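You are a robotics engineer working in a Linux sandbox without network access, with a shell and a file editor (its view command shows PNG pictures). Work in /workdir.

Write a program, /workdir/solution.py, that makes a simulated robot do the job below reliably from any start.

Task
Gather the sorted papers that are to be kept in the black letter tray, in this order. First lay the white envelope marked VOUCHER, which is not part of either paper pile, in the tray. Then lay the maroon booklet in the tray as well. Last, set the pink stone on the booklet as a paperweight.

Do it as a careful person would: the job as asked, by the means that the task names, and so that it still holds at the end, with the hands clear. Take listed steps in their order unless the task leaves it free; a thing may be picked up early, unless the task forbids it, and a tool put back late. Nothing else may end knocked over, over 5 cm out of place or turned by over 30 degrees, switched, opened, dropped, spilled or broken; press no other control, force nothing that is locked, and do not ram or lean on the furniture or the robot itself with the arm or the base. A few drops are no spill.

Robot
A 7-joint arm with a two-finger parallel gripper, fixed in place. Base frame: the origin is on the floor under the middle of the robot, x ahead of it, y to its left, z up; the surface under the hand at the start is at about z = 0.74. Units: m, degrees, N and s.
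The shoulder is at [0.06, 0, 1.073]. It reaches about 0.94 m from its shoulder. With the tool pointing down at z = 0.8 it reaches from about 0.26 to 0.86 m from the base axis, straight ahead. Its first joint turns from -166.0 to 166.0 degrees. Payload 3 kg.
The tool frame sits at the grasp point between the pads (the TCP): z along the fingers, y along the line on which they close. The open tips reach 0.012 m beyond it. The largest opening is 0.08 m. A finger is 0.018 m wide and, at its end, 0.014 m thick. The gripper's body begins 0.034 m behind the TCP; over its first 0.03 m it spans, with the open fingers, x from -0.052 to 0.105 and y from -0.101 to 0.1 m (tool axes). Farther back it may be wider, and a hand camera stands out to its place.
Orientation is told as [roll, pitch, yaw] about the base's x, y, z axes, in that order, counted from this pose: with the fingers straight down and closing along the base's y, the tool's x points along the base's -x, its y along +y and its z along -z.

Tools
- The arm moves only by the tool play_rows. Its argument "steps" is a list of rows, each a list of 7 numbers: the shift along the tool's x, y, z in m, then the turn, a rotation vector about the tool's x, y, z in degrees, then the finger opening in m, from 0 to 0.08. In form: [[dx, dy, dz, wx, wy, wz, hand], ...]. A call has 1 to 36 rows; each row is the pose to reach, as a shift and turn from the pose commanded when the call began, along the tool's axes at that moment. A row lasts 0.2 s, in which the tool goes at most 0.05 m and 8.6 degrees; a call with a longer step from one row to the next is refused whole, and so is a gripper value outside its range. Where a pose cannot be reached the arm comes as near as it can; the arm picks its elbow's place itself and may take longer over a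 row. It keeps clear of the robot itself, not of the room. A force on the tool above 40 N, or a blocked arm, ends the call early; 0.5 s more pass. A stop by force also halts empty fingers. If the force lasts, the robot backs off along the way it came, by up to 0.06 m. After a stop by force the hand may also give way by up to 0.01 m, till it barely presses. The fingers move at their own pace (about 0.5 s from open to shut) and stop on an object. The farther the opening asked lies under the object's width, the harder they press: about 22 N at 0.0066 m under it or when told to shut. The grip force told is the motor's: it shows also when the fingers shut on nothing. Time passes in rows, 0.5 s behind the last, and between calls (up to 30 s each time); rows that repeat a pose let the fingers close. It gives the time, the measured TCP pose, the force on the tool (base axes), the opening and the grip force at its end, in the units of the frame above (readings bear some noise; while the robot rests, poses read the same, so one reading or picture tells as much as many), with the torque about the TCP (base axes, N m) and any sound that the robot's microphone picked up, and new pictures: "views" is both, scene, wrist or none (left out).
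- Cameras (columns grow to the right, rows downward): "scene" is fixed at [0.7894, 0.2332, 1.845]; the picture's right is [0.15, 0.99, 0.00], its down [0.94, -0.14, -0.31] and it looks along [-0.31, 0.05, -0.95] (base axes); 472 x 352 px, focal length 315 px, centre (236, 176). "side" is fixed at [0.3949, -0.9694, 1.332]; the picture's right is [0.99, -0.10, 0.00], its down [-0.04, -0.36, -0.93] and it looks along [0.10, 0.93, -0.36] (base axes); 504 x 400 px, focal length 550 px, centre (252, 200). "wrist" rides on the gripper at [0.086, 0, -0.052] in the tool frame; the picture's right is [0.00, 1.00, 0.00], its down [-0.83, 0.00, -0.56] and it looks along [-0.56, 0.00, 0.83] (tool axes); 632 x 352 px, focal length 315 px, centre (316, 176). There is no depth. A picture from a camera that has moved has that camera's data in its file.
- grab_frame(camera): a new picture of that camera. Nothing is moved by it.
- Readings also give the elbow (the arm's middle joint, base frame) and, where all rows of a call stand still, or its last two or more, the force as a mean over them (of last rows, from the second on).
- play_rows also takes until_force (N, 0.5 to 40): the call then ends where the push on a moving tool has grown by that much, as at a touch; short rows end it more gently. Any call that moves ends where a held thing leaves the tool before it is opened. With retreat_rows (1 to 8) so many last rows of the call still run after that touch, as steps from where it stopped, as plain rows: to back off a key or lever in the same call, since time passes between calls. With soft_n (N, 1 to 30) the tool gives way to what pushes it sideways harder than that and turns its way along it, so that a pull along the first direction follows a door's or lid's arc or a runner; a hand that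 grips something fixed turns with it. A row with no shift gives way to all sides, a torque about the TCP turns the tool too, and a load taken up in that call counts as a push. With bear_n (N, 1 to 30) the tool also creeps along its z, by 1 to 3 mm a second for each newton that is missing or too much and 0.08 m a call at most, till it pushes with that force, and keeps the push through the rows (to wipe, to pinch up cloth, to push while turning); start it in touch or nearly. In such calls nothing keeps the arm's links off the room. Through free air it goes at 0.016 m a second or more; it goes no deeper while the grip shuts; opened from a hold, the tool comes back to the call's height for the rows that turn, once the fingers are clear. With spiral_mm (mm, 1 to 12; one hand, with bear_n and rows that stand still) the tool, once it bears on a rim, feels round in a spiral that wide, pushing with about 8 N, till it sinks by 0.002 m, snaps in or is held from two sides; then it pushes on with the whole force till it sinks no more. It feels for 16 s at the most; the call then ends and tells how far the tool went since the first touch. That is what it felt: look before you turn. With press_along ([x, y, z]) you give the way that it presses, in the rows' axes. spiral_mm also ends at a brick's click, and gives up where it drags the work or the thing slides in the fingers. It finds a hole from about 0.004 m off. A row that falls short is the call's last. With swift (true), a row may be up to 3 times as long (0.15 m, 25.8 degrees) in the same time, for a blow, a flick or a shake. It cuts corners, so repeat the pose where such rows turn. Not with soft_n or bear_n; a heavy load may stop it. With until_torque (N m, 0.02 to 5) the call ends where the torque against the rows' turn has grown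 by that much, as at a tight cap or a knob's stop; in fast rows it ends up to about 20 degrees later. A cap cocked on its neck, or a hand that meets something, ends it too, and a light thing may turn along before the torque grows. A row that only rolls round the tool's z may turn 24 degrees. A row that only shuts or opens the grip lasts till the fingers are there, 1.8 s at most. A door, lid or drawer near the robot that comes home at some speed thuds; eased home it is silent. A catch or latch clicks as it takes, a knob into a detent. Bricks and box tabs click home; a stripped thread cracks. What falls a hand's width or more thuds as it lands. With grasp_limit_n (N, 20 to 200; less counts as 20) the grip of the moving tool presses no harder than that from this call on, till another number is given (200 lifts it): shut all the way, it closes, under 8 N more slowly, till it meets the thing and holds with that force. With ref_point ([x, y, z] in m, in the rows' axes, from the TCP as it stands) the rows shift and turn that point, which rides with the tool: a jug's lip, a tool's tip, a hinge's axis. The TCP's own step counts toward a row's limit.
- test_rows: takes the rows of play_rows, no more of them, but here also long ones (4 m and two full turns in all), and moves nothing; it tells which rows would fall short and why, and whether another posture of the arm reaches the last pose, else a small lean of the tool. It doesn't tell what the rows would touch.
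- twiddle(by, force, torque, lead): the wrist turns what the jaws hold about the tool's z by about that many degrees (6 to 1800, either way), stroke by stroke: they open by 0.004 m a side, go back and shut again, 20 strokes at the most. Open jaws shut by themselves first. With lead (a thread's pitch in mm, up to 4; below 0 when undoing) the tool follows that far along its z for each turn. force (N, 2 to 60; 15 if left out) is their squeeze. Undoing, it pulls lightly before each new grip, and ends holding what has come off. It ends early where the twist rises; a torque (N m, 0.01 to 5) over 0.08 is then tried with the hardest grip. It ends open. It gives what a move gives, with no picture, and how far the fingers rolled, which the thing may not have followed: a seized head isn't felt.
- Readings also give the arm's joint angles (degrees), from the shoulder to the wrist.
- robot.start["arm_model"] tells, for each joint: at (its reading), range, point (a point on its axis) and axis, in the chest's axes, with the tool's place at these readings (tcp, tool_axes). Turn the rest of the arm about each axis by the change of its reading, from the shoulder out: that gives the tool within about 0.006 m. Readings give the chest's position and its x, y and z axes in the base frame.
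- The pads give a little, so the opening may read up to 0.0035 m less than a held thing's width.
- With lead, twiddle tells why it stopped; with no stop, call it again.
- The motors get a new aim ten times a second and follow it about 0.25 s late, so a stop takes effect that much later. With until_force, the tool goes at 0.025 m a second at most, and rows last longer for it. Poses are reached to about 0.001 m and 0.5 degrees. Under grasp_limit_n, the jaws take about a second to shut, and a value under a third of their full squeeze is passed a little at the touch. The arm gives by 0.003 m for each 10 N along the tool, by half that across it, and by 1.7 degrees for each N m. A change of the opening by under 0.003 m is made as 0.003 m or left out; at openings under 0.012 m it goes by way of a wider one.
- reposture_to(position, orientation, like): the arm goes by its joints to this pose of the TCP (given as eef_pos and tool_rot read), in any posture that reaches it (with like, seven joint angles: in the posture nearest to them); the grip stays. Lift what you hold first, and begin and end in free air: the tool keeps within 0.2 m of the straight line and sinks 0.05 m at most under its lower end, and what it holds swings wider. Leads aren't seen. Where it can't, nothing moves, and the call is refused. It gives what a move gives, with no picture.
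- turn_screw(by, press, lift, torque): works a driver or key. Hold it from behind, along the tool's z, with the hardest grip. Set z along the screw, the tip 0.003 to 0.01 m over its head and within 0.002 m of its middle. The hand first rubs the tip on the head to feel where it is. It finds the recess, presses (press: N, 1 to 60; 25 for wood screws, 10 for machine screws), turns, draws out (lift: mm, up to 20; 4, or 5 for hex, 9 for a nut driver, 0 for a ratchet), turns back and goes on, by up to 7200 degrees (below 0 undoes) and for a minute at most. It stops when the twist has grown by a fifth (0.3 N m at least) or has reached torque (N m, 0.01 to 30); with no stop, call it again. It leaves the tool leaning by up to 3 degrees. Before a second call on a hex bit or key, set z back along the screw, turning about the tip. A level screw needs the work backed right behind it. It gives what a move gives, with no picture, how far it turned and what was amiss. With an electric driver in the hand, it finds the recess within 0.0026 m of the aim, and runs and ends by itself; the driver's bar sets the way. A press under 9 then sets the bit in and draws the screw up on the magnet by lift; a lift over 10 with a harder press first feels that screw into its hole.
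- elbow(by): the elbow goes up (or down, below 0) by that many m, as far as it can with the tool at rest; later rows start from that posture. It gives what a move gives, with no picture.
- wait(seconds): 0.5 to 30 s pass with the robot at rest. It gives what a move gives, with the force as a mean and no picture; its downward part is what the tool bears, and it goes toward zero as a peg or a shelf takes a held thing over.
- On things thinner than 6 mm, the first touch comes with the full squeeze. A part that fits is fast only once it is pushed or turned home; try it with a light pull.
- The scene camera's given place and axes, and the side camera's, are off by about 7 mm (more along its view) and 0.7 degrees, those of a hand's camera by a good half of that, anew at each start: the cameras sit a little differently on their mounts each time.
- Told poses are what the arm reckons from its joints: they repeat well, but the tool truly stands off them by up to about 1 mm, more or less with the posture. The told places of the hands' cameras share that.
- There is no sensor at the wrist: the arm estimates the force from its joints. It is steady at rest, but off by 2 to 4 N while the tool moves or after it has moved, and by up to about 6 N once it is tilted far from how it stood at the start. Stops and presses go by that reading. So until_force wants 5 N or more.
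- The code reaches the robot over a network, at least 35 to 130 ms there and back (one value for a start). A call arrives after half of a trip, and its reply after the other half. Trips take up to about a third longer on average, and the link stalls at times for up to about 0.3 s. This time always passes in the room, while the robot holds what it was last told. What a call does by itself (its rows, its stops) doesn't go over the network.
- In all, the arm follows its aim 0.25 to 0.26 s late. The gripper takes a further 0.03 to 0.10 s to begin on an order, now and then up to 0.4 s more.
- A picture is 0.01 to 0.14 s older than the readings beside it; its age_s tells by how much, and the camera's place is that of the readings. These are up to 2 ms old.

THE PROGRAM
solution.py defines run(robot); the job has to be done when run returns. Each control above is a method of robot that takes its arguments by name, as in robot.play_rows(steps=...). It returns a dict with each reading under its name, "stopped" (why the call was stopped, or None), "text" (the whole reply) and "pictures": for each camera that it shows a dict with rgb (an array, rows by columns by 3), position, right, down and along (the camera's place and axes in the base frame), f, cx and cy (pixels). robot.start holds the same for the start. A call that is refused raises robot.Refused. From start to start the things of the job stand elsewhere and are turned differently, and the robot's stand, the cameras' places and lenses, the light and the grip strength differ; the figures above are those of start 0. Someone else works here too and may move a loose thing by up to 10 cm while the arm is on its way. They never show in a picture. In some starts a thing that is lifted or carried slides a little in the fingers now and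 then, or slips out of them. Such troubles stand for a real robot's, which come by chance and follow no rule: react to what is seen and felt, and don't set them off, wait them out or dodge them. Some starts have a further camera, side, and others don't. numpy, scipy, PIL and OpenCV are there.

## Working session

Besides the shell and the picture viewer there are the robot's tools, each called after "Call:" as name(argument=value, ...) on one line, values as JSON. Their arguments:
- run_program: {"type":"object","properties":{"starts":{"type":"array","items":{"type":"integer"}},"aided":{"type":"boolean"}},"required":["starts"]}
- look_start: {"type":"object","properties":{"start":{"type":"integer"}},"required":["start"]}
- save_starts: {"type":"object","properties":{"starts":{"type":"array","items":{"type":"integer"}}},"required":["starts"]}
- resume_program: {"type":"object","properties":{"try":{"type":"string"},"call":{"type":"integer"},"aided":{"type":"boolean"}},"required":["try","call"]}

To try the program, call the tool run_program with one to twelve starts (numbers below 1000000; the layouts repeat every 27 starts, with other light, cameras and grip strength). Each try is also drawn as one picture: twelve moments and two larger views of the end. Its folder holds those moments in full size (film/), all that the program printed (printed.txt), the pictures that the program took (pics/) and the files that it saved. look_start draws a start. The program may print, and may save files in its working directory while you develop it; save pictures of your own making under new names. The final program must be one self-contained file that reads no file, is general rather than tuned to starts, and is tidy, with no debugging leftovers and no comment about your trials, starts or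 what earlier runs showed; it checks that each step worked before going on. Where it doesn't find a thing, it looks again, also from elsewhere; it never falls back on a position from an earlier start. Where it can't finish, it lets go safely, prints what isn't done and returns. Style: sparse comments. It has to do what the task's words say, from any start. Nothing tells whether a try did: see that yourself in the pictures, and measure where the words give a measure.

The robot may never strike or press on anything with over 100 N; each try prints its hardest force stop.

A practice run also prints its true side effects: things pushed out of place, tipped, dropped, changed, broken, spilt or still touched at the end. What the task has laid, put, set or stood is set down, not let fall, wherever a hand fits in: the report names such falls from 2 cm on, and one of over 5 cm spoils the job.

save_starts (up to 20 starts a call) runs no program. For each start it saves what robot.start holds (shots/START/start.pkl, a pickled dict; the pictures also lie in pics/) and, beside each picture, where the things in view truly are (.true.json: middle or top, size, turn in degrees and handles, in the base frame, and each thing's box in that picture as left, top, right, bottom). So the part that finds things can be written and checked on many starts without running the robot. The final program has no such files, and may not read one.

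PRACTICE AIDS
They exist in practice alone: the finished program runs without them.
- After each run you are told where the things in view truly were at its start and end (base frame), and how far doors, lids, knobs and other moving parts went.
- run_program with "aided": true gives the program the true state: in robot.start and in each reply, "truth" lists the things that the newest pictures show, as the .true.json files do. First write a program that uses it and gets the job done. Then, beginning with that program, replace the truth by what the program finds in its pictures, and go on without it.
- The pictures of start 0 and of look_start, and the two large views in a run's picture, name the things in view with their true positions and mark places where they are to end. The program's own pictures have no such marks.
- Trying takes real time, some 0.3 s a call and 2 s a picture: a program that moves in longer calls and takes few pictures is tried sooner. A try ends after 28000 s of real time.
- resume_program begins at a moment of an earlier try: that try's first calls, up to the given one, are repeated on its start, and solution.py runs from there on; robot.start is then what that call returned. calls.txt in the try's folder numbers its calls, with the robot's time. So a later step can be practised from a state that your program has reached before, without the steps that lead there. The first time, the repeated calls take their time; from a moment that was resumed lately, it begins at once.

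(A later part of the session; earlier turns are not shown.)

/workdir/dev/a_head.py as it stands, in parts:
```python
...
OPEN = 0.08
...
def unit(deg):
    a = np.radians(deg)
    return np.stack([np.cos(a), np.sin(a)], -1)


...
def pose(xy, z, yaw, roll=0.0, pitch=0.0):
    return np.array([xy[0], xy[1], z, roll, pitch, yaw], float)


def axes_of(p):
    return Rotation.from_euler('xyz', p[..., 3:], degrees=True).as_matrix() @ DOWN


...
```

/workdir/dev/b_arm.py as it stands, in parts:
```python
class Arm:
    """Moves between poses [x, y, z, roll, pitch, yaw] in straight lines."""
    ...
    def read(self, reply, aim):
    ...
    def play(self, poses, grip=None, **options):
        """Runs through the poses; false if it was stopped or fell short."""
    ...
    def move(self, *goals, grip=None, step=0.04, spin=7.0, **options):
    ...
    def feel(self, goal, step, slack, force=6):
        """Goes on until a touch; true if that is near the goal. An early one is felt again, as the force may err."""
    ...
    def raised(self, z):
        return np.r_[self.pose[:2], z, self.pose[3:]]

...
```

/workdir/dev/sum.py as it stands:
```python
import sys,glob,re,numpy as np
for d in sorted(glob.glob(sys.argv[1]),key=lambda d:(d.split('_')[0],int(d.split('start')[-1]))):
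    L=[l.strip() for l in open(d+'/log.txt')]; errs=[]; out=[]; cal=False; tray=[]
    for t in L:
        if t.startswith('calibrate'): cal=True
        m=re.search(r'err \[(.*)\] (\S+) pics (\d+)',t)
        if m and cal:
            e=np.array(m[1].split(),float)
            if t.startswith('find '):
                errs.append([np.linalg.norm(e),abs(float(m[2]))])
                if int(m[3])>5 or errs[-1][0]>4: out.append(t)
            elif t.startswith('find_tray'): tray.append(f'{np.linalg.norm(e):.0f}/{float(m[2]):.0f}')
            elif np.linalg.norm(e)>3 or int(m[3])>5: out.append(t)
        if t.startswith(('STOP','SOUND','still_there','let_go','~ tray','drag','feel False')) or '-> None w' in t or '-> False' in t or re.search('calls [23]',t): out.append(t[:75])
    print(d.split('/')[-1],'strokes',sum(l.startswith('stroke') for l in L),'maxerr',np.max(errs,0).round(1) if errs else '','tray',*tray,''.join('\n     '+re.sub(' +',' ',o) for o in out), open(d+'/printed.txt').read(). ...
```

Call:
run_program(starts=[83,84,85,86,87,88,89,90,91,92,93,94], aided=false)

```text
start 83: the program ran to its end; ended at 384 s after 228 calls; force stops 1, the hardest at 40 N; side effects: none; picture: runs/030_start83/film.png
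truly, at the start (base frame, m): voucher envelope middle [0.691, -0.05, 0.741], turned 13.0 degrees; letter tray top [0.35, 0.246, 0.744], turned 21.0 degrees; maroon booklet middle [0.543, 0.051, 0.742], turned -45.0 degrees; rose quartz stone middle [0.312, 0.746, 0.803], turned -40.0 degrees; letter tray middle [0.35, 0.246, 0.772], turned 21.0 degrees; note sheet middle [0.418, 0.612, 0.74], its own corners [[0.33, 0.632, 0.74], [0.366, 0.538, 0.74], [0.506, 0.592, 0.74], [0.47, 0.685, 0.74]], 100% lying open; stapled clinic bill middle [0.687, 0.607, 0.742], turned 121.0 degrees; stapled lease middle [0.697, 0.623, 0.743], turned 135.0 degrees; water bill envelope middle [0.7, 0.637, 0.761], turned 46.0 degrees; folded receipt middle [0.698, 0.643, 0.762], turned 45.0 degrees
truly, at the end (base frame, m): voucher envelope middle [0.335, 0.288, 0.745], turned 21.0 degrees; letter tray top [0.35, 0.246, 0.744], turned 21.0 degrees; maroon booklet middle [0.331, 0.296, 0.747], turned 111.0 degrees; rose quartz stone middle [0.329, 0.293, 0.778], turned -70.0 degrees; letter tray middle [0.35, 0.246, 0.772], turned 21.0 degrees
truly, parts that move: button of the front black pen slides from 0 (shut) to 6 (open) mm: -0 at the start, -0 to -0 on the way, -0 at the end; button of the side black pen slides from 0 (shut) to 6 (open) mm: -0 at the start, -0 to -0 on the way, -0 at the end; button of the blue pen slides from 0 (shut) to 6 (open) mm: -0 at the start, -0 to -0 on the way, -0 at the end; top pages of the notebook turns from 0 (shut) to 178 (open) degrees: -0 at the start, -0 to -0 on the way, -0 at the end; near louvred closet door turns from 0 (shut) to 75 (open) degrees: 0 at the start, 0 to 0 on the way, 0 at the end

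start 84: the program ran to its end; ended at 333 s after 195 calls; force stops 1, the hardest at 40 N; side effects: none; picture: runs/030_start84/film.png
truly, at the start (base frame, m): voucher envelope middle [0.44, -0.506, 0.741], turned -177.0 degrees; letter tray top [0.426, 0.094, 0.744], turned 79.0 degrees; maroon booklet middle [0.365, -0.195, 0.742], turned 151.0 degrees; rose quartz stone middle [0.748, 0.407, 0.803], turned -85.0 degrees; letter tray middle [0.426, 0.094, 0.772], turned 79.0 degrees
truly, at the end (base frame, m): voucher envelope middle [0.384, 0.104, 0.745], turned 78.0 degrees; letter tray top [0.426, 0.094, 0.744], turned 79.0 degrees; maroon booklet middle [0.378, 0.11, 0.747], turned -11.0 degrees; rose quartz stone middle [0.379, 0.112, 0.778], turned 165.0 degrees; letter tray middle [0.426, 0.094, 0.772], turned 79.0 degrees
truly, parts that move: button of the front black pen slides from 0 (shut) to 6 (open) mm: -0 at the start, -0 to -0 on the way, -0 at the end; button of the side black pen slides from 0 (shut) to 6 (open) mm: -0 at the start, -0 to -0 on the way, -0 at the end; button of the rear black pen slides from 0 (shut) to 6 (open) mm: -0 at the start, -0 to -0 on the way, -0 at the end; button of the blue pen slides from 0 (shut) to 6 (open) mm: -0 at the start, -0 to -0 on the way, -0 at the end; closet side desk drawer slides from 0 (shut) to 300 (open) mm: 0 at the start, 0 to 0 on the way, 0 at the end; top pages of the notebook turns from 0 (shut) to 178 (open) degrees: -0 at the start, -0 to -0 on the way, -0 at the end; near louvred closet door turns from 0 (shut) to 75 (open) degrees: 0 at the start, 0 to 0 on the way, 0 at the end

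start 85: the program ran to its end; ended at 319 s after 182 calls; force stops 1, the hardest at 40 N; side effects: none; picture: runs/030_start85/film.png
truly, at the start (base frame, m): voucher envelope middle [0.367, -0.534, 0.741], turned 81.0 degrees; letter tray top [0.445, 0.044, 0.744], turned 99.0 degrees; maroon booklet middle [0.31, -0.305, 0.742], turned -153.0 degrees; rose quartz stone middle [0.698, 0.307, 0.803], turned -85.0 degrees; letter tray middle [0.445, 0.044, 0.773], turned 99.0 degrees
truly, at the end (base frame, m): voucher envelope middle [0.403, 0.037, 0.745], turned -80.0 degrees; letter tray top [0.445, 0.044, 0.744], turned 99.0 degrees; maroon booklet middle [0.396, 0.039, 0.747], turned 9.0 degrees; rose quartz stone middle [0.394, 0.038, 0.778], turned -86.0 degrees; letter tray middle [0.445, 0.044, 0.772], turned 99.0 degrees; note sheet middle [0.678, 0.137, 0.74], its own corners [[0.63, 0.213, 0.74], [0.589, 0.122, 0.74], [0.726, 0.061, 0.74], [0.767, 0.152, 0.74]], 100% lying open
truly, parts that move: button of the front black pen slides from 0 (shut) to 6 (open) mm: -0 at the start, -0 to -0 on the way, -0 at the end; button of the side black pen slides from 0 (shut) to 6 (open) mm: -0 at the start, -0 to -0 on the way, -0 at the end; button of the blue pen slides from 0 (shut) to 6 (open) mm: -0 at the start, -0 to -0 on the way, -0 at the end; top pages of the notebook turns from 0 (shut) to 178 (open) degrees: -0 at the start, -0 to -0 on the way, -0 at the end; near louvred closet door turns from 0 (shut) to 75 (open) degrees: 0 at the start, 0 to 0 on the way, 0 at the end

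start 86: the program ran to its end; ended at 322 s after 187 calls; force stops 1, the hardest at 40 N; side effects: none; picture: runs/030_start86/film.png
truly, at the start (base frame, m): voucher envelope middle [0.669, -0.138, 0.741], turned 53.0 degrees; letter tray top [0.334, 0.355, 0.744], turned 142.0 degrees; maroon booklet middle [0.556, 0.021, 0.742], turned -139.0 degrees; rose quartz stone middle [0.312, 0.746, 0.803], turned -40.0 degrees; letter tray middle [0.334, 0.355, 0.773], turned 142.0 degrees; note sheet middle [0.418, 0.612, 0.74], its own corners [[0.33, 0.632, 0.74], [0.366, 0.538, 0.74], [0.506, 0.592, 0.74], [0.47, 0.685, 0.74]], 100% lying open
truly, at the end (base frame, m): voucher envelope middle [0.308, 0.32, 0.745], turned -39.0 degrees; letter tray top [0.334, 0.355, 0.744], turned 142.0 degrees; maroon booklet middle [0.302, 0.314, 0.747], turned 51.0 degrees; rose quartz stone middle [0.304, 0.312, 0.778], turned -42.0 degrees; letter tray middle [0.334, 0.355, 0.772], turned 142.0 degrees
truly, parts that move: button of the front black pen slides from 0 (shut) to 6 (open) mm: -0 at the start, -0 to -0 on the way, -0 at the end; button of the side black pen slides from 0 (shut) to 6 (open) mm: -0 at the start, -0 to -0 on the way, -0 at the end; button of the blue pen slides from 0 (shut) to 6 (open) mm: -0 at the start, -0 to -0 on the way, -0 at the end; top pages of the notebook turns from 0 (shut) to 178 (open) degrees: -0 at the start, -0 to -0 on the way, -0 at the end; near louvred closet door turns from 0 (shut) to 75 (open) degrees: 0 at the start, 0 to 0 on the way, 0 at the end

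start 87: the program ran to its end; ended at 281 s after 164 calls; force stops 0; side effects: none; picture: runs/030_start87/film.png
truly, at the start (base frame, m): voucher envelope middle [0.801, -0.077, 0.741], turned -26.0 degrees; letter tray top [0.341, 0.337, 0.744], turned 131.0 degrees; maroon booklet middle [0.528, 0.059, 0.742], turned 78.0 degrees; rose quartz stone middle [0.347, 0.782, 0.803], turned -40.0 degrees; letter tray middle [0.341, 0.337, 0.772], turned 131.0 degrees; note sheet middle [0.453, 0.647, 0.74], its own corners [[0.365, 0.667, 0.74], [0.401, 0.574, 0.74], [0.541, 0.627, 0.74], [0.505, 0.721, 0.74]], 100% lying open; navy box lid middle [0.254, 0.772, 0.759], turned -47.0 degrees
truly, at the end (base frame, m): voucher envelope middle [0.313, 0.311, 0.745], turned 131.0 degrees; letter tray top [0.341, 0.337, 0.744], turned 131.0 degrees; maroon booklet middle [0.305, 0.305, 0.747], turned -139.0 degrees; rose quartz stone middle [0.303, 0.306, 0.778], turned -143.0 degrees; letter tray middle [0.341, 0.337, 0.772], turned 131.0 degrees
truly, parts that move: button of the front black pen slides from 0 (shut) to 6 (open) mm: -0 at the start, -0 to -0 on the way, -0 at the end; button of the side black pen slides from 0 (shut) to 6 (open) mm: -0 at the start, -0 to -0 on the way, -0 at the end; button of the rear black pen slides from 0 (shut) to 6 (open) mm: -0 at the start, -0 to -0 on the way, -0 at the end; button of the blue pen slides from 0 (shut) to 6 (open) mm: -0 at the start, -0 to -0 on the way, -0 at the end; top pages of the notebook turns from 0 (shut) to 178 (open) degrees: -0 at the start, -0 to -0 on the way, -0 at the end; near louvred closet door turns from 0 (shut) to 75 (open) degrees: 0 at the start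, 0 to 0 on the way, 0 at the end

start 88: the program ran to its end; ended at 366 s after 207 calls; force stops 0; side effects: none; picture: runs/030_start88/film.png
truly, at the start (base frame, m): voucher envelope middle [0.762, -0.074, 0.741], turned 132.0 degrees; letter tray top [0.325, 0.39, 0.744], turned 35.0 degrees; maroon booklet middle [0.53, 0.192, 0.742], turned 134.0 degrees; rose quartz stone middle [0.312, 0.817, 0.803], turned -40.0 degrees; letter tray middle [0.325, 0.39, 0.772], turned 35.0 degrees
truly, at the end (base frame, m): voucher envelope middle [0.303, 0.43, 0.745], turned -145.0 degrees; letter tray top [0.325, 0.39, 0.744], turned 35.0 degrees; maroon booklet middle [0.297, 0.437, 0.747], turned 125.0 degrees; rose quartz stone middle [0.296, 0.439, 0.778], turned -141.0 degrees; letter tray middle [0.325, 0.39, 0.772], turned 35.0 degrees
truly, parts that move: button of the front black pen slides from 0 (shut) to 6 (open) mm: -0 at the start, -0 to -0 on the way, -0 at the end; button of the side black pen slides from 0 (shut) to 6 (open) mm: -0 at the start, -0 to -0 on the way, -0 at the end; button of the rear black pen slides from 0 (shut) to 6 (open) mm: -0 at the start, -0 to -0 on the way, -0 at the end; top pages of the notebook turns from 0 (shut) to 178 (open) degrees: -0 at the start, -0 to -0 on the way, -0 at the end; near louvred closet door turns from 0 (shut) to 75 (open) degrees: 0 at the start, 0 to 0 on the way, 0 at the end

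start 89: the program ran to its end; ended at 327 s after 193 calls; force stops 0; side effects: none; picture: runs/030_start89/film.png
truly, at the start (base frame, m): voucher envelope middle [0.699, -0.046, 0.741], turned -95.0 degrees; letter tray top [0.278, 0.37, 0.744], turned 138.0 degrees; maroon booklet middle [0.552, 0.117, 0.742], turned 79.0 degrees; rose quartz stone middle [0.312, 0.746, 0.803], turned -40.0 degrees; letter tray middle [0.278, 0.37, 0.772], turned 138.0 degrees
truly, at the end (base frame, m): voucher envelope middle [0.247, 0.34, 0.745], turned 138.0 degrees; letter tray top [0.278, 0.37, 0.744], turned 138.0 degrees; maroon booklet middle [0.243, 0.335, 0.747], turned -132.0 degrees; rose quartz stone middle [0.241, 0.334, 0.778], turned -50.0 degrees; letter tray middle [0.278, 0.37, 0.772], turned 138.0 degrees
truly, parts that move: button of the front black pen slides from 0 (shut) to 6 (open) mm: -0 at the start, -0 to -0 on the way, -0 at the end; button of the rear black pen slides from 0 (shut) to 6 (open) mm: -0 at the start, -0 to -0 on the way, -0 at the end; button of the side black pen slides from 0 (shut) to 6 (open) mm: -0 at the start, -0 to -0 on the way, -0 at the end; button of the blue pen slides from 0 (shut) to 6 (open) mm: -0 at the start, -0 to -0 on the way, -0 at the end; top pages of the notebook turns from 0 (shut) to 178 (open) degrees: -0 at the start, -0 to -0 on the way, -0 at the end; near louvred closet door turns from 0 (shut) to 75 (open) degrees: 0 at the start, 0 to 0 on the way, 0 at the end

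start 90: the program ran to its end; ended at 297 s after 186 calls; force stops 0; side effects: none; picture: runs/030_start90/film.png
truly, at the start (base frame, m): voucher envelope middle [0.775, 0.038, 0.741], turned -76.0 degrees; letter tray top [0.373, 0.367, 0.744], turned -47.0 degrees; maroon booklet middle [0.511, 0.132, 0.742], turned 16.0 degrees; rose quartz stone middle [0.312, 0.817, 0.803], turned -40.0 degrees; letter tray middle [0.373, 0.367, 0.772], turned -47.0 degrees
truly, at the end (base frame, m): voucher envelope middle [0.341, 0.342, 0.745], turned 133.0 degrees; letter tray top [0.373, 0.367, 0.744], turned -47.0 degrees; maroon booklet middle [0.333, 0.336, 0.747], turned -137.0 degrees; rose quartz stone middle [0.328, 0.341, 0.778], turned -140.0 degrees; letter tray middle [0.373, 0.367, 0.772], turned -47.0 degrees
truly, parts that move: button of the front black pen slides from 0 (shut) to 6 (open) mm: -0 at the start, -0 to -0 on the way, -0 at the end; button of the side black pen slides from 0 (shut) to 6 (open) mm: -0 at the start, -0 to -0 on the way, -0 at the end; button of the rear black pen slides from 0 (shut) to 6 (open) mm: -0 at the start, -0 to -0 on the way, -0 at the end; button of the blue pen slides from 0 (shut) to 6 (open) mm: -0 at the start, -0 to -0 on the way, -0 at the end; top pages of the notebook turns from 0 (shut) to 178 (open) degrees: -0 at the start, -0 to -0 on the way, -0 at the end; near louvred closet door turns from 0 (shut) to 75 (open) degrees: 0 at the start, 0 to 0 on the way, 0 at the end

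start 91: the program ran to its end; ended at 359 s after 204 calls; force stops 0; side effects: none; picture: runs/030_start91/film.png
truly, at the start (base frame, m): voucher envelope middle [0.818, -0.115, 0.741], turned -142.0 degrees; letter tray top [0.36, 0.398, 0.744], turned -39.0 degrees; maroon booklet middle [0.595, 0.168, 0.742], turned 64.0 degrees; rose quartz stone middle [0.312, 0.746, 0.803], turned -40.0 degrees
truly, at the end (base frame, m): voucher envelope middle [0.332, 0.367, 0.745], turned -39.0 degrees; letter tray top [0.36, 0.398, 0.744], turned -39.0 degrees; maroon booklet middle [0.325, 0.359, 0.747], turned -129.0 degrees; rose quartz stone middle [0.322, 0.357, 0.778], turned -40.0 degrees; letter tray middle [0.36, 0.398, 0.772], turned -39.0 degrees
truly, parts that move: button of the front black pen slides from 0 (shut) to 6 (open) mm: -0 at the start, -0 to -0 on the way, -0 at the end; button of the rear black pen slides from 0 (shut) to 6 (open) mm: -0 at the start, -0 to -0 on the way, -0 at the end; button of the side black pen slides from 0 (shut) to 6 (open) mm: -0 at the start, -0 to -0 on the way, -0 at the end; button of the blue pen slides from 0 (shut) to 6 (open) mm: -0 at the start, -0 to -0 on the way, -0 at the end; top pages of the notebook turns from 0 (shut) to 178 (open) degrees: -0 at the start, -0 to -0 on the way, -0 at the end; near louvred closet door turns from 0 (shut) to 75 (open) degrees: 0 at the start, 0 to 0 on the way, 0 at the end

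start 92: the program ran to its end; ended at 350 s after 193 calls; force stops 1, the hardest at 40 N; side effects: none; picture: runs/030_start92/film.png
truly, at the start (base frame, m): voucher envelope middle [0.713, 0.004, 0.741], turned -124.0 degrees; letter tray top [0.358, 0.421, 0.744], turned 155.0 degrees; maroon booklet middle [0.654, 0.192, 0.742], turned -55.0 degrees; rose quartz stone middle [0.348, 0.782, 0.803], turned -40.0 degrees; letter tray middle [0.358, 0.421, 0.773], turned 155.0 degrees
truly, at the end (base frame, m): voucher envelope middle [0.344, 0.397, 0.745], turned 155.0 degrees; letter tray top [0.358, 0.421, 0.744], turned 155.0 degrees; maroon booklet middle [0.34, 0.39, 0.747], turned 66.0 degrees; rose quartz stone middle [0.338, 0.392, 0.778], turned -120.0 degrees; letter tray middle [0.358, 0.421, 0.772], turned 155.0 degrees
truly, parts that move: button of the front black pen slides from 0 (shut) to 6 (open) mm: -0 at the start, -0 to -0 on the way, -0 at the end; button of the side black pen slides from 0 (shut) to 6 (open) mm: -0 at the start, -0 to -0 on the way, -0 at the end; button of the rear black pen slides from 0 (shut) to 6 (open) mm: -0 at the start, -0 to -0 on the way, -0 at the end; button of the blue pen slides from 0 (shut) to 6 (open) mm: -0 at the start, -0 to -0 on the way, -0 at the end; top pages of the notebook turns from 0 (shut) to 178 (open) degrees: -0 at the start, -0 to -0 on the way, -0 at the end; near louvred closet door turns from 0 (shut) to 75 (open) degrees: 0 at the start, 0 to 0 on the way, 0 at the end

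start 93: the program ran to its end; ended at 383 s after 225 calls; force stops 0; side effects: none; picture: runs/030_start93/film.png
truly, at the start (base frame, m): voucher envelope middle [0.819, -0.184, 0.741], turned -96.0 degrees; letter tray top [0.34, 0.32, 0.744], turned 41.0 degrees; maroon booklet middle [0.722, 0.091, 0.742], turned 78.0 degrees; rose quartz stone middle [0.383, 0.746, 0.803], turned -40.0 degrees; letter tray middle [0.34, 0.32, 0.772], turned 41.0 degrees; note sheet middle [0.489, 0.612, 0.74], its own corners [[0.401, 0.631, 0.74], [0.437, 0.538, 0.74], [0.577, 0.592, 0.74], [0.541, 0.685, 0.74]], 100% lying open; navy box lid middle [0.29, 0.737, 0.759], turned -47.0 degrees; dried starfish middle [0.276, 0.762, 0.783], turned 3.0 degrees
truly, at the end (base frame, m): voucher envelope middle [0.31, 0.355, 0.745], turned 40.0 degrees; letter tray top [0.34, 0.32, 0.744], turned 41.0 degrees; maroon booklet middle [0.309, 0.361, 0.747], turned 130.0 degrees; rose quartz stone middle [0.308, 0.36, 0.778], turned -51.0 degrees; letter tray middle [0.34, 0.32, 0.772], turned 41.0 degrees
truly, parts that move: button of the front black pen slides from 0 (shut) to 6 (open) mm: -0 at the start, -0 to -0 on the way, -0 at the end; button of the side black pen slides from 0 (shut) to 6 (open) mm: -0 at the start, -0 to -0 on the way, -0 at the end; button of the blue pen slides from 0 (shut) to 6 (open) mm: -0 at the start, -0 to -0 on the way, -0 at the end; top pages of the notebook turns from 0 (shut) to 178 (open) degrees: -0 at the start, -0 to -0 on the way, -0 at the end; near louvred closet door turns from 0 (shut) to 75 (open) degrees: 0 at the start, 0 to 0 on the way, 0 at the end

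start 94: the program ran to its end; ended at 366 s after 222 calls; force stops 1, the hardest at 40 N; side effects: none; picture: runs/030_start94/film.png
truly, at the start (base frame, m): voucher envelope middle [0.843, -0.215, 0.741], turned -137.0 degrees; letter tray top [0.361, 0.239, 0.744], turned 53.0 degrees; maroon booklet middle [0.6, -0.052, 0.742], turned 140.0 degrees; rose quartz stone middle [0.347, 0.711, 0.803], turned -40.0 degrees; letter tray middle [0.361, 0.239, 0.772], turned 53.0 degrees
truly, at the end (base frame, m): voucher envelope middle [0.327, 0.265, 0.745], turned -126.0 degrees; letter tray top [0.361, 0.239, 0.744], turned 53.0 degrees; maroon booklet middle [0.323, 0.27, 0.747], turned -36.0 degrees; rose quartz stone middle [0.323, 0.266, 0.778], turned -40.0 degrees; letter tray middle [0.361, 0.239, 0.772], turned 53.0 degrees
truly, parts that move: button of the front black pen slides from 0 (shut) to 6 (open) mm: -0 at the start, -0 to -0 on the way, -0 at the end; button of the side black pen slides from 0 (shut) to 6 (open) mm: -0 at the start, -0 to -0 on the way, -0 at the end; button of the blue pen slides from 0 (shut) to 6 (open) mm: -0 at the start, -0 to -0 on the way, -0 at the end; top pages of the notebook turns from 0 (shut) to 178 (open) degrees: -0 at the start, -0 to -0 on the way, -0 at the end; near louvred closet door turns from 0 (shut) to 75 (open) degrees: 0 at the start, 0 to 0 on the way, 0 at the end
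```

```bash
cd /workdir; python3 dev/sum.py 'runs/030_*' | cut -c1-200 | head -60; for s in 83 84 85 92 94; do echo == $s; grep -B3 -A2 STOP runs/030_start$s/log.txt | cut -c1-220; done
```

```text
030_start83 strokes 12 maxerr  tray 
     STOP #122 stopped in row 2: the force on the tool passed its limit at 40 N  
030_start84 strokes 10 maxerr  tray 
     STOP #30 stopped in row 8: the force on the tool passed its limit at 40 N ( 
030_start85 strokes 8 maxerr  tray 
     STOP #85 stopped in row 2: the force on the tool passed its limit at 40 N ( 
030_start86 strokes 9 maxerr  tray 
     STOP #39 stopped in row 9: the force on the tool passed its limit at 40 N ( 
030_start87 strokes 7 maxerr  tray  
030_start88 strokes 9 maxerr  tray 
     STOP #172 stopped in row 5: the held thing left the tool; the commanded pos
     carry_stone [ 0.297 0.436 0.776 0. 35. 122.718] -> False w 0.
     move_stone [-0.404 0.455] foot 0.774 tilt 0 -> False w 0.08 q [ 61. 49. 
030_start89 strokes 9 maxerr  tray  
030_start90 strokes 8 maxerr  tray  
030_start91 strokes 11 maxerr  tray  
030_start92 strokes 10 maxerr  tray 
     STOP #30 stopped in row 8: the force on the tool passed its limit at 40 N ( 
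030_start93 strokes 9 maxerr  tray 
     STOP #168 stopped in row 4: the held thing left the tool; the commanded pos
     carry_stone [ 0.308 0.362 0.776 0. 25. 132.518] -> False w 0.
     move_stone [-0.301 0.459] foot 0.774 tilt 0 -> False w 0.0799 q [ 50. 4
     STOP #191 stopped in row 6: the held thing left the tool; the commanded pos
     carry_stone [ 0.308 0.362 0.776 0. 25. 132.541] -> False w 0.
     move_stone [-0.301 0.458] foot 0.773 tilt 0 -> False w 0.0799 q [ 60. 2 
030_start94 strokes 11 maxerr  tray 
     STOP #64 stopped in row 24: the force on the tool passed its limit at 40 N  
== 83
 find envelope -> [-0.009  0.148] 66  pics 1 #113
 find booklet -> [0.305 0.128] 90  pics 1 #116
 stroke  booklet [0.376 0.085]
   STOP #122 stopped in row 2: the force on the tool passed its limit at 40 N (the readings are from after the stop); the commanded pose is now the measured one
 find booklet -> [0.307 0.128] -90  pics 1 #125
 stroke  booklet [0.376 0.085]
== 84
 survey -> None  #21
 find envelope -> [0.504 0.15 ] -87  pics 1 #23
 stroke  envelope [0.504 0.15 ] 86.779
   STOP #30 stopped in row 8: the force on the tool passed its limit at 40 N (the readings are from after the stop); the commanded pose is now the measured one
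 find envelope -> [0.506 0.153] -82  pics 1 #33
 stroke  envelope [0.506 0.153] 81.771
== 85
 find envelope -> [-0.038  0.161] 10  pics 1 #77
 find booklet -> [0.303 0.069] 28  pics 1 #79
 stroke  booklet [0.338 0.085]
   STOP #85 stopped in row 2: the force on the tool passed its limit at 40 N (the readings are from after the stop); the commanded pose is now the measured one
 find booklet -> [0.303 0.069] 28  pics 1 #89
 stroke  booklet [0.338 0.085]
== 92
 survey -> None  #20
 find envelope -> [0.457 0.166] -79  pics 1 #23
 stroke  envelope [0.457 0.166] 79.114
   STOP #30 stopped in row 8: the force on the tool passed its limit at 40 N (the readings are from after the stop); the commanded pose is now the measured one
 find envelope -> [0.461 0.169] -73  pics 1 #33
 stroke  envelope [0.461 0.169] 72.921
== 94
 stroke  envelope [0.669 0.106] -52.191
 find envelope -> [0.674 0.113] 20  pics 1 #58
 stroke  envelope [0.674 0.113] -20.491
   STOP #64 stopped in row 24: the force on the tool passed its limit at 40 N (the readings are from after the stop); the commanded pose is now the measured one
 find envelope -> [0.676 0.108] 2  pics 1 #67
 stroke  envelope [0.616 0.023]
```

View /workdir/runs/030_start83/film.png

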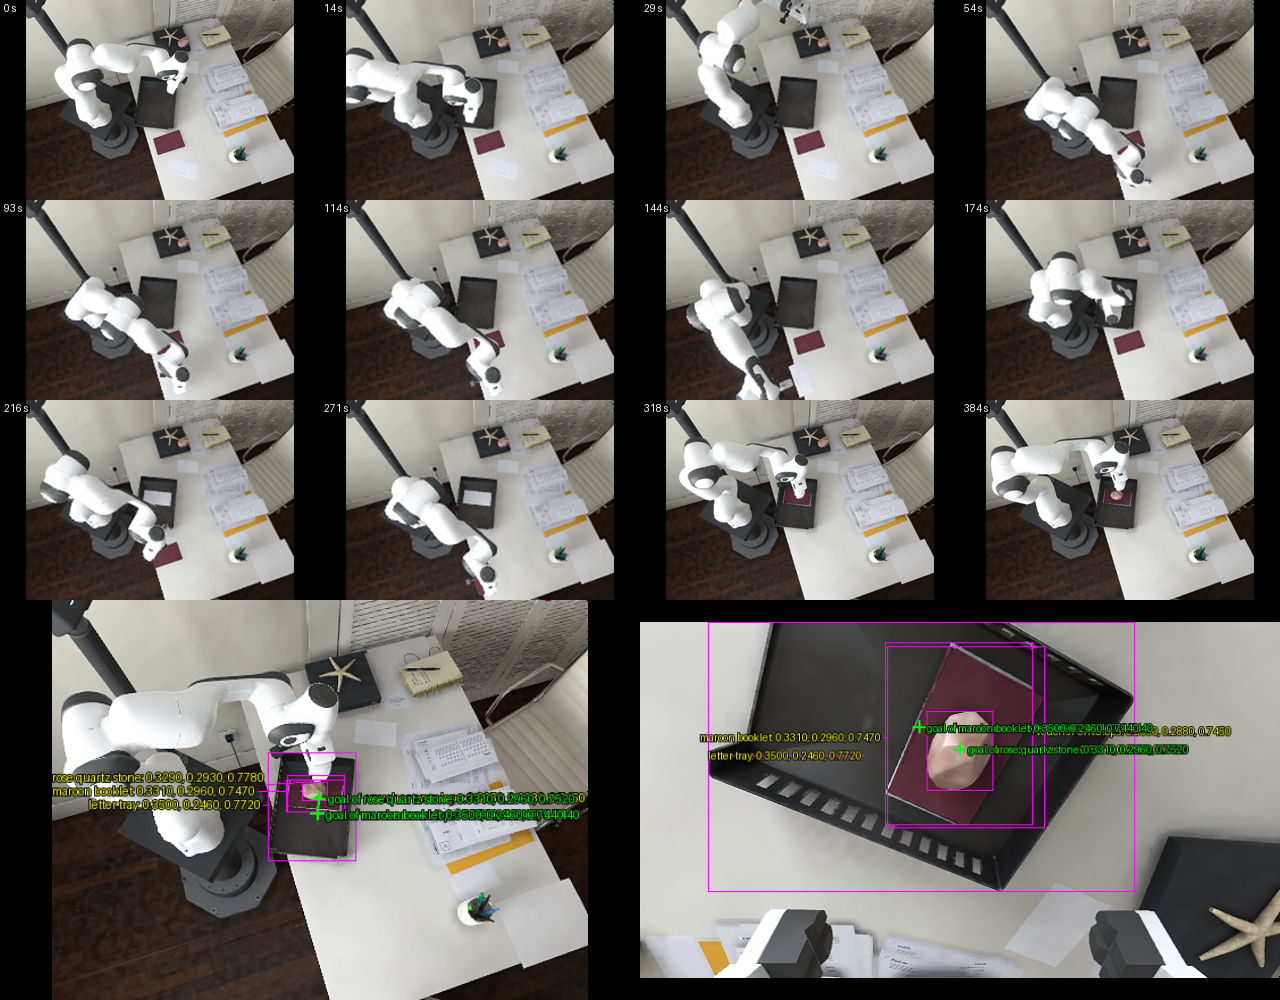

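```bash
cd /workdir; sed -n '78,90p' runs/030_start85/calls.txt | cut -c1-420; echo; sed -n '26,32p' runs/030_start84/calls.txt | cut -c1-420; ls runs/030_start85; ls dev
```

```text
78 132.8 s play_rows
79 132.9 s grab_frame
80 136.5 s play_rows
81 136.6 s grab_frame
82 137.8 s play_rows
83 139.4 s play_rows
84 140.8 s play_rows
85 141.8 s play_rows
86 143.2 s play_rows
87 145.0 s reposture_to
88 148.2 s play_rows
89 148.3 s grab_frame
90 151.9 s play_rows

26 36.6 s grab_frame
27 37.9 s play_rows
28 39.4 s play_rows
29 40.8 s play_rows
30 42.8 s play_rows
31 44.2 s play_rows
32 45.7 s play_rows
calls.txt
film
film.png
log.txt
pics
printed.txt
rec.pkl
solution.py
a_head.py
arm.py
b_arm.py
build.sh
c_eye.py
c_scout.py
c_stub.py
common.py
core.py
d_plan.py
d_stone.py
e_job.py
ed.py
f1.py
f_trace.py
hull.py
ik1.py
ik2.py
jumps.py
lib.py
m1.png
m2.png
m3.png
mont.py
p1.py
q.py
r1.py
s1.py
s2.py
s3.py
s4.py
s5.py
show.py
sum.py
t1.py
t_ang.py
t_desk.py
t_fit.py
t_model.py
t_model2.py
t_model3.py
t_mount.py
t_mount2.py
t_paper.py
t_plan.py
t_right.py
t_stone.py
t_tray.py
tile.py
v.py
x_bear.py
x_drag.py
x_end.py
x_lift.py
x_stone.py
```

```bash
cd /workdir; cp solution.py dev/keep_trace.py; cat > dev/x_res.py <<'E'

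def run(robot):
    arm = Arm.__new__(Arm); arm.robot = robot; arm.grip = OPEN if robot.start['gripper_width'] > .04 else 0.0; arm.desk = None
    s = robot.start
    arm.pose = np.r_[s['eef_pos'], s['tool_rot']]
    def p(r): print(r['eef_pos'], r['tool_rot'], r['contact_force'], r['torque'], r['gripper_width'], r['joint angles'], (r['stopped'] or '')[:60])
    p(s)
    orig = robot.play_rows
    class R:
        Refused = robot.Refused
        def play_rows(self, **k):
            r = orig(**k); p(r); return r
    arm.robot = R()
    bear = dict(bear_n=10, press_along=(axes_of(arm.pose).T @ [0, 0, -1]).tolist())
    start = arm.pose
    arm.move(start + np.r_[0.016, -0.035, 0, 0, 0, 0], step=0.012, **bear)
    arm.move(arm.raised(0.8))
E
cat dev/a_head.py dev/b_arm.py dev/x_res.py > solution.py; python3 - <<'E'
import pickle
E
grep -n "" runs/030_start85/log.txt | sed -n '1,30p' | cut -c1-160
```

```text
1:     find booklet -> [0.305 0.072] 27  pics 4 #14
2:   calibrate -> None [ 2.96  -0.867  4.601] [-0.005 -0.122  0.029] pics 8 #22
3:   find_tray -> [-0.047  0.206] -81  pics 2 #25
4: survey -> None  #25
5: find envelope -> [0.533 0.127] -9  pics 1 #28
6: stroke  envelope [0.533 0.127] 9.066
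7: find envelope -> [0.534 0.124] 1  pics 1 #38
8: stroke  envelope [0.538 0.023]
9: find envelope -> [0.539 0.041] -0  pics 1 #47
10: stroke  envelope [0.538 0.015]
11: find envelope -> [0.54  0.019] -0  pics 1 #56
12: take envelope -> 0.011 w 0.0013 q [-72.  30.   4. 117.  75.  41. -41.] #62
13: find_tray -> [-0.047  0.206] -80  pics 1 #66
14: lay envelope -> True w 0.0799 q [-23.  18.  31. 125.  -9.  85. -84.] #74
15: find envelope -> [-0.038  0.161] 10  pics 1 #77
16: find booklet -> [0.303 0.069] 28  pics 1 #79
17: stroke  booklet [0.338 0.085]
18:   STOP #85 stopped in row 2: the force on the tool passed its limit at 40 N (the readings are from after the stop); the commanded pose is now the measured o
19: find booklet -> [0.303 0.069] 28  pics 1 #89
20: stroke  booklet [0.338 0.085]
21: find booklet -> [0.335 0.084] 27  pics 1 #98
22: stroke  booklet [0.335 0.084] -27.459
23: find booklet -> [0.335 0.085] -0  pics 1 #107
24: stroke  booklet [0.493 0.025]
25: find booklet -> [0.493 0.026] 0  pics 1 #116
26: stroke  booklet [0.493 0.017]
27: find_tray -> [-0.047  0.205] -81  pics 1 #125
28: find booklet -> [0.493 0.018] 0  pics 1 #127
29: take booklet -> 0.018 w 0.0036 q [-61.  25.  -5. 125.  82.  43. -46.] #133
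30: find_tray -> [-0.047  0.206] -81  pics 1 #137
```

Call:
resume_program(try="030_start85", call=84)

```text
start 85: the program ran to its end; ended at 143 s after 2 calls; force stops 1, the hardest at 40 N; side effects: none; picture: runs/031_start85/film.png
truly, at the start (base frame, m): voucher envelope middle [0.367, -0.534, 0.741], turned 81.0 degrees; letter tray top [0.445, 0.044, 0.744], turned 99.0 degrees; maroon booklet middle [0.31, -0.305, 0.742], turned -153.0 degrees; rose quartz stone middle [0.698, 0.307, 0.803], turned -85.0 degrees; letter tray middle [0.445, 0.044, 0.773], turned 99.0 degrees
truly, at the end (base frame, m): voucher envelope middle [0.403, 0.037, 0.745], turned -80.0 degrees; letter tray top [0.445, 0.044, 0.744], turned 99.0 degrees; maroon booklet middle [0.309, -0.305, 0.742], turned -153.0 degrees; rose quartz stone middle [0.698, 0.307, 0.803], turned -85.0 degrees; letter tray middle [0.445, 0.044, 0.773], turned 99.0 degrees
truly, parts that move: button of the side black pen slides from 0 (shut) to 6 (open) mm: -0 at the start, -0 to -0 on the way, -0 at the end; button of the blue pen slides from 0 (shut) to 6 (open) mm: -0 at the start, -0 to -0 on the way, -0 at the end
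[0.3111, -0.3032, 0.7561] [0.1, 0.0, 27.3] [-2.0, 3.9, 9.9] [-0.04, 0.18, 0.02] 0.0799 [-31.1, 22.3, -11.5, 152.0, 35.3, 7.6, -104.2] 
[0.3133, -0.3086, 0.7557] [0.0, 0.0, 27.4] [0.8, 0.7, 2.6] [0.03, 0.23, -0.08] 0.0799 [-31.0, 22.7, -12.1, 151.1, 34.7, 8.2, -104.0] stopped in row 2: the force on the tool passed its limit at 
[0.3134, -0.3083, 0.8002] [-0.1, 0.0, 27.4] [1.5, 1.7, -1.4] [-0.04, 0.19, -0.02] 0.0799 [-21.3, 13.9, -23.9, 154.4, 23.9, 13.9, -95.3]
```

```bash
cd /workdir; python3 - <<'E'
s=open('dev/x_res.py').read()
s=s.replace("    arm.move(start + np.r_[0.016, -0.035, 0, 0, 0, 0], step=0.012, **bear)\n","    for k in range(1, 9): arm.move(arm.pose + np.r_[0.016, -0.035, 0, 0, 0, 0] / 16, step=0.012, **bear)\n")
open('dev/x_res2.py','w').write(s)
E
cat dev/a_head.py dev/b_arm.py dev/x_res2.py > solution.py
```

```text
(no output)
```

Call:
resume_program(try="030_start85", call=84)

```text
start 85: the program ran to its end; ended at 148 s after 9 calls; force stops 0; side effects: none; picture: runs/032_start85/film.png
truly, at the start (base frame, m): voucher envelope middle [0.367, -0.534, 0.741], turned 81.0 degrees; letter tray top [0.445, 0.044, 0.744], turned 99.0 degrees; maroon booklet middle [0.31, -0.305, 0.742], turned -153.0 degrees; rose quartz stone middle [0.698, 0.307, 0.803], turned -85.0 degrees; letter tray middle [0.445, 0.044, 0.773], turned 99.0 degrees
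truly, at the end (base frame, m): voucher envelope middle [0.403, 0.037, 0.745], turned -80.0 degrees; letter tray top [0.445, 0.044, 0.744], turned 99.0 degrees; maroon booklet middle [0.318, -0.322, 0.742], turned -153.0 degrees; rose quartz stone middle [0.698, 0.307, 0.803], turned -85.0 degrees; letter tray middle [0.445, 0.044, 0.773], turned 99.0 degrees
[0.3111, -0.3032, 0.7561] [0.1, 0.0, 27.3] [-2.0, 3.9, 9.9] [-0.04, 0.18, 0.02] 0.0799 [-31.1, 22.3, -11.5, 152.0, 35.3, 7.6, -104.2] 
[0.3115, -0.3046, 0.7557] [0.1, 0.0, 27.3] [-1.8, 5.7, 10.4] [-0.06, 0.17, -0.03] 0.0799 [-31.1, 22.4, -11.7, 151.7, 35.2, 7.7, -104.2] 
[0.3124, -0.3072, 0.7559] [0.1, 0.0, 27.3] [0.3, 5.7, 11.0] [-0.06, 0.37, -0.01] 0.0799 [-31.1, 22.6, -11.9, 151.3, 34.9, 8.0, -104.1] 
[0.314, -0.3095, 0.7558] [0.1, 0.0, 27.3] [-3.5, 6.2, 9.4] [-0.16, 0.06, -0.09] 0.0799 [-30.9, 22.8, -12.2, 150.9, 34.6, 8.3, -103.9] 
[0.3147, -0.3115, 0.7558] [0.1, 0.0, 27.3] [-2.3, 5.9, 9.4] [-0.01, 0.13, -0.15] 0.0799 [-31.0, 22.9, -12.4, 150.5, 34.4, 8.5, -103.8] 
[0.3154, -0.3139, 0.7557] [0.1, 0.0, 27.3] [-1.2, 4.3, 10.3] [0.17, 0.28, -0.2] 0.0799 [-31.0, 23.1, -12.6, 150.2, 34.2, 8.8, -103.8] 
[0.3169, -0.3156, 0.7558] [0.1, 0.0, 27.3] [-2.8, 4.2, 11.5] [0.15, 0.2, -0.1] 0.0799 [-30.8, 23.3, -12.8, 149.8, 34.0, 9.0, -103.6] 
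[0.3179, -0.318, 0.756] [0.1, 0.0, 27.4] [-1.8, 3.6, 8.3] [0.01, 0.06, -0.09] 0.0799 [-30.9, 23.5, -13.0, 149.4, 33.8, 9.3, -103.6] 
[0.3189, -0.3202, 0.7558] [0.1, 0.0, 27.4] [-0.4, 4.3, 10.1] [-0.03, 0.24, -0.06] 0.0799 [-30.9, 23.6, -13.1, 149.0, 33.6, 9.5, -103.5] 
[0.3184, -0.32, 0.7969] [-0.1, 0.0, 27.3] [0.1, 1.6, 1.3] [-0.11, 0.01, 0.02] 0.0799 [-23.0, 15.7, -22.8, 152.1, 24.7, 14.5, -96.4]
```

```bash
cd /workdir; python3 - <<'E'
s=open('dev/x_res.py').read()
s=s.replace("    arm.move(start + np.r_[0.016, -0.035, 0, 0, 0, 0], step=0.012, **bear)\n","""    d = np.r_[0.016, -0.035, 0, 0, 0, 0]
    arm.play([start + d * k for k in (0.06, 0.16, 0.32, 0.54, 0.8, 1.0)], **bear)
    start = arm.pose
    arm.move(start - d, step=0.012, **bear)
    arm.move(start, step=0.012, **bear)
    arm.move(start - d, step=0.012, **bear)
    arm.move(start, step=0.012, **bear)
    arm.move(start - d, step=0.012, **bear)
    arm.move(start, step=0.012, **bear)
""")
open('dev/x_res2.py','w').write(s)
E
cat dev/a_head.py dev/b_arm.py dev/x_res2.py > solution.py
```

```text
(no output)
```

Call:
resume_program(try="030_start85", call=84)

```text
start 85: the program ran to its end; ended at 150 s after 8 calls; force stops 2, the hardest at 40 N; side effects: none; picture: runs/033_start85/film.png
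truly, at the start (base frame, m): voucher envelope middle [0.367, -0.534, 0.741], turned 81.0 degrees; letter tray top [0.445, 0.044, 0.744], turned 99.0 degrees; maroon booklet middle [0.31, -0.305, 0.742], turned -153.0 degrees; rose quartz stone middle [0.698, 0.307, 0.803], turned -85.0 degrees; letter tray middle [0.445, 0.044, 0.773], turned 99.0 degrees
truly, at the end (base frame, m): voucher envelope middle [0.403, 0.037, 0.745], turned -80.0 degrees; letter tray top [0.445, 0.044, 0.744], turned 99.0 degrees; maroon booklet middle [0.296, -0.275, 0.742], turned -153.0 degrees; rose quartz stone middle [0.698, 0.307, 0.803], turned -85.0 degrees; letter tray middle [0.445, 0.044, 0.773], turned 99.0 degrees
[0.3111, -0.3032, 0.7561] [0.1, 0.0, 27.3] [-2.0, 3.9, 9.9] [-0.04, 0.18, 0.02] 0.0799 [-31.1, 22.3, -11.5, 152.0, 35.3, 7.6, -104.2] 
[0.3114, -0.3042, 0.7558] [0.2, 0.0, 27.3] [0.2, 1.4, 0.4] [-0.11, 0.12, -0.04] 0.0799 [-31.0, 22.3, -11.8, 151.8, 35.0, 7.9, -104.0] stopped in row 3: the force on the tool passed its limit at 
[0.2963, -0.2711, 0.7559] [0.0, 0.0, 27.4] [0.7, -1.9, 7.5] [0.12, -0.07, -0.08] 0.0792 [-33.2, 20.0, -6.6, 157.3, 38.6, 3.7, -105.3] 
[0.3104, -0.3016, 0.7558] [0.1, 0.0, 27.4] [-2.3, 5.5, 12.3] [-0.12, 0.35, -0.11] 0.0799 [-31.6, 22.1, -11.0, 152.3, 34.7, 7.3, -103.7] 
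[0.2963, -0.2721, 0.7558] [0.1, 0.0, 27.4] [3.2, -2.5, 9.8] [0.14, 0.23, 0.0] 0.0792 [-33.7, 20.0, -6.5, 157.3, 37.7, 3.6, -104.8] 
[0.3103, -0.3016, 0.7557] [0.1, 0.0, 27.4] [-0.4, 3.8, 9.7] [-0.05, 0.31, 0.0] 0.0792 [-32.0, 22.1, -10.7, 152.4, 34.0, 7.2, -103.2] 
[0.2966, -0.271, 0.7558] [0.1, 0.0, 27.4] [2.6, 0.1, 10.6] [-0.14, 0.05, 0.03] 0.0792 [-34.1, 19.9, -6.1, 157.5, 37.1, 3.5, -104.2] 
[0.2965, -0.272, 0.7559] [0.1, 0.0, 27.3] [0.3, 2.5, 2.1] [-0.14, 0.02, -0.02] 0.0799 [-33.9, 19.9, -6.5, 157.4, 36.7, 3.7, -104.0] stopped in row 2: the force on the tool passed its limit at 
[0.2968, -0.2722, 0.7998] [0.2, 0.0, 27.3] [0.0, 0.9, -0.2] [-0.09, 0.04, -0.04] 0.0799 [-19.7, 10.1, -23.6, 161.1, 22.5, 10.6, -92.5]
```

```bash
cd /workdir; cat > dev/x_res2.py <<'E'

def run(robot):
    arm = Arm.__new__(Arm); arm.robot = robot; arm.grip = OPEN; arm.desk = None
    s = robot.start
    arm.pose = np.r_[s['eef_pos'], s['tool_rot']]
    home = arm.pose.copy(); home[3:5] = 0
    for pitch, grip, n in ((0, OPEN, 10), (4, OPEN, 10), (0, 0.07, 10), (0, OPEN, 6), (-4, OPEN, 10), (0, OPEN, 10)):
        arm.move(arm.raised(0.77))
        p = home.copy(); p[2] = 0.77; p[4] = pitch
        arm.move(p, grip=grip); arm.play([p] * 2)
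        arm.feel(arm.raised(0.748), 0.005, 0.012)
        bear = dict(bear_n=n, press_along=(axes_of(arm.pose).T @ [0, 0, -1]).tolist())
        arm.play([arm.pose] * 4, **bear)
        out = ''
        for k in range(36):
            d = 0.03 * unit(-65 + 90 * (k // 2 % 2)) * (k % 2 == 0)
            g = np.r_[home[:2] + d, arm.pose[2], p[3:]]
            arm.move(g, step=0.012, **bear)
            out += 'X' if arm.stopped else '.'
            if arm.stopped: arm.play([arm.pose] * 4, **bear)
        arm.move(np.r_[home[:2], arm.pose[2], p[3:]], step=0.012, **bear)
        print(pitch, grip, n, out, arm.pose[2])
    arm.move(arm.raised(0.8))
E
cat dev/a_head.py dev/b_arm.py dev/x_res2.py > solution.py
```

```text
(no output)
```

Call:
resume_program(try="030_start85", call=84)

```text
start 85: the program ran to its end; ended at 445 s after 260 calls; force stops 8, the hardest at 40 N; side effects: none; picture: runs/034_start85/film.png
truly, at the start (base frame, m): voucher envelope middle [0.367, -0.534, 0.741], turned 81.0 degrees; letter tray top [0.445, 0.044, 0.744], turned 99.0 degrees; maroon booklet middle [0.31, -0.305, 0.742], turned -153.0 degrees; rose quartz stone middle [0.698, 0.307, 0.803], turned -85.0 degrees; letter tray middle [0.445, 0.044, 0.773], turned 99.0 degrees
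truly, at the end (base frame, m): voucher envelope middle [0.403, 0.037, 0.745], turned -80.0 degrees; letter tray top [0.445, 0.044, 0.744], turned 99.0 degrees; maroon booklet middle [0.3, -0.297, 0.742], turned -151.0 degrees; rose quartz stone middle [0.698, 0.307, 0.803], turned -85.0 degrees; letter tray middle [0.445, 0.044, 0.773], turned 99.0 degrees
0 0.08 10 ....X...X........................... 0.7558
4 0.08 10 .................................... 0.7562
0 0.07 10 .................................... 0.7557
0 0.08 6 ............X...............X.X.X... 0.7558
-4 0.08 10 .................................... 0.7562
0 0.08 10 X................................... 0.7558
```

```bash
cd /workdir; python3 - <<'E'
s=open('dev/x_res2.py').read()
s=s.replace("((0, OPEN, 10), (4, OPEN, 10), (0, 0.07, 10), (0, OPEN, 6), (-4, OPEN, 10), (0, OPEN, 10))","((0, 0.07, 6), (3, OPEN, 6), (0, OPEN, 6), (0, 0.076, 6), (-3, OPEN, 10), (0, OPEN, 10), (0, 0.076, 10), (3, 0.076, 10))")
s=s.replace("range(36)","range(60)").replace("unit(-65 + 90 * (k // 2 % 2))","unit(-65)")
open('dev/x_res2.py','w').write(s)
E
cat dev/a_head.py dev/b_arm.py dev/x_res2.py > solution.py
```

```text
(no output)
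```

Call:
resume_program(try="030_start85", call=84)

```text
start 85: the program ran to its end; ended at 773 s after 534 calls; force stops 5, the hardest at 40 N; side effects: none; picture: runs/035_start85/film.png
truly, at the start (base frame, m): voucher envelope middle [0.367, -0.534, 0.741], turned 81.0 degrees; letter tray top [0.445, 0.044, 0.744], turned 99.0 degrees; maroon booklet middle [0.31, -0.305, 0.742], turned -153.0 degrees; rose quartz stone middle [0.698, 0.307, 0.803], turned -85.0 degrees; letter tray middle [0.445, 0.044, 0.773], turned 99.0 degrees
truly, at the end (base frame, m): voucher envelope middle [0.403, 0.037, 0.745], turned -80.0 degrees; letter tray top [0.445, 0.044, 0.744], turned 99.0 degrees; maroon booklet middle [0.272, -0.221, 0.742], turned -157.0 degrees; rose quartz stone middle [0.698, 0.307, 0.803], turned -85.0 degrees; letter tray middle [0.445, 0.044, 0.773], turned 99.0 degrees
0 0.07 6 ......X.X.X.....X.X......................................... 0.7555
3 0.08 6 ............................................................ 0.7562
0 0.08 6 ............................................................ 0.7557
0 0.076 6 ............................................................ 0.7555
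-3 0.08 10 ............................................................ 0.7558
0 0.08 10 ............................................................ 0.7552
0 0.076 10 ............................................................ 0.7554
3 0.076 10 ............................................................ 0.756
```

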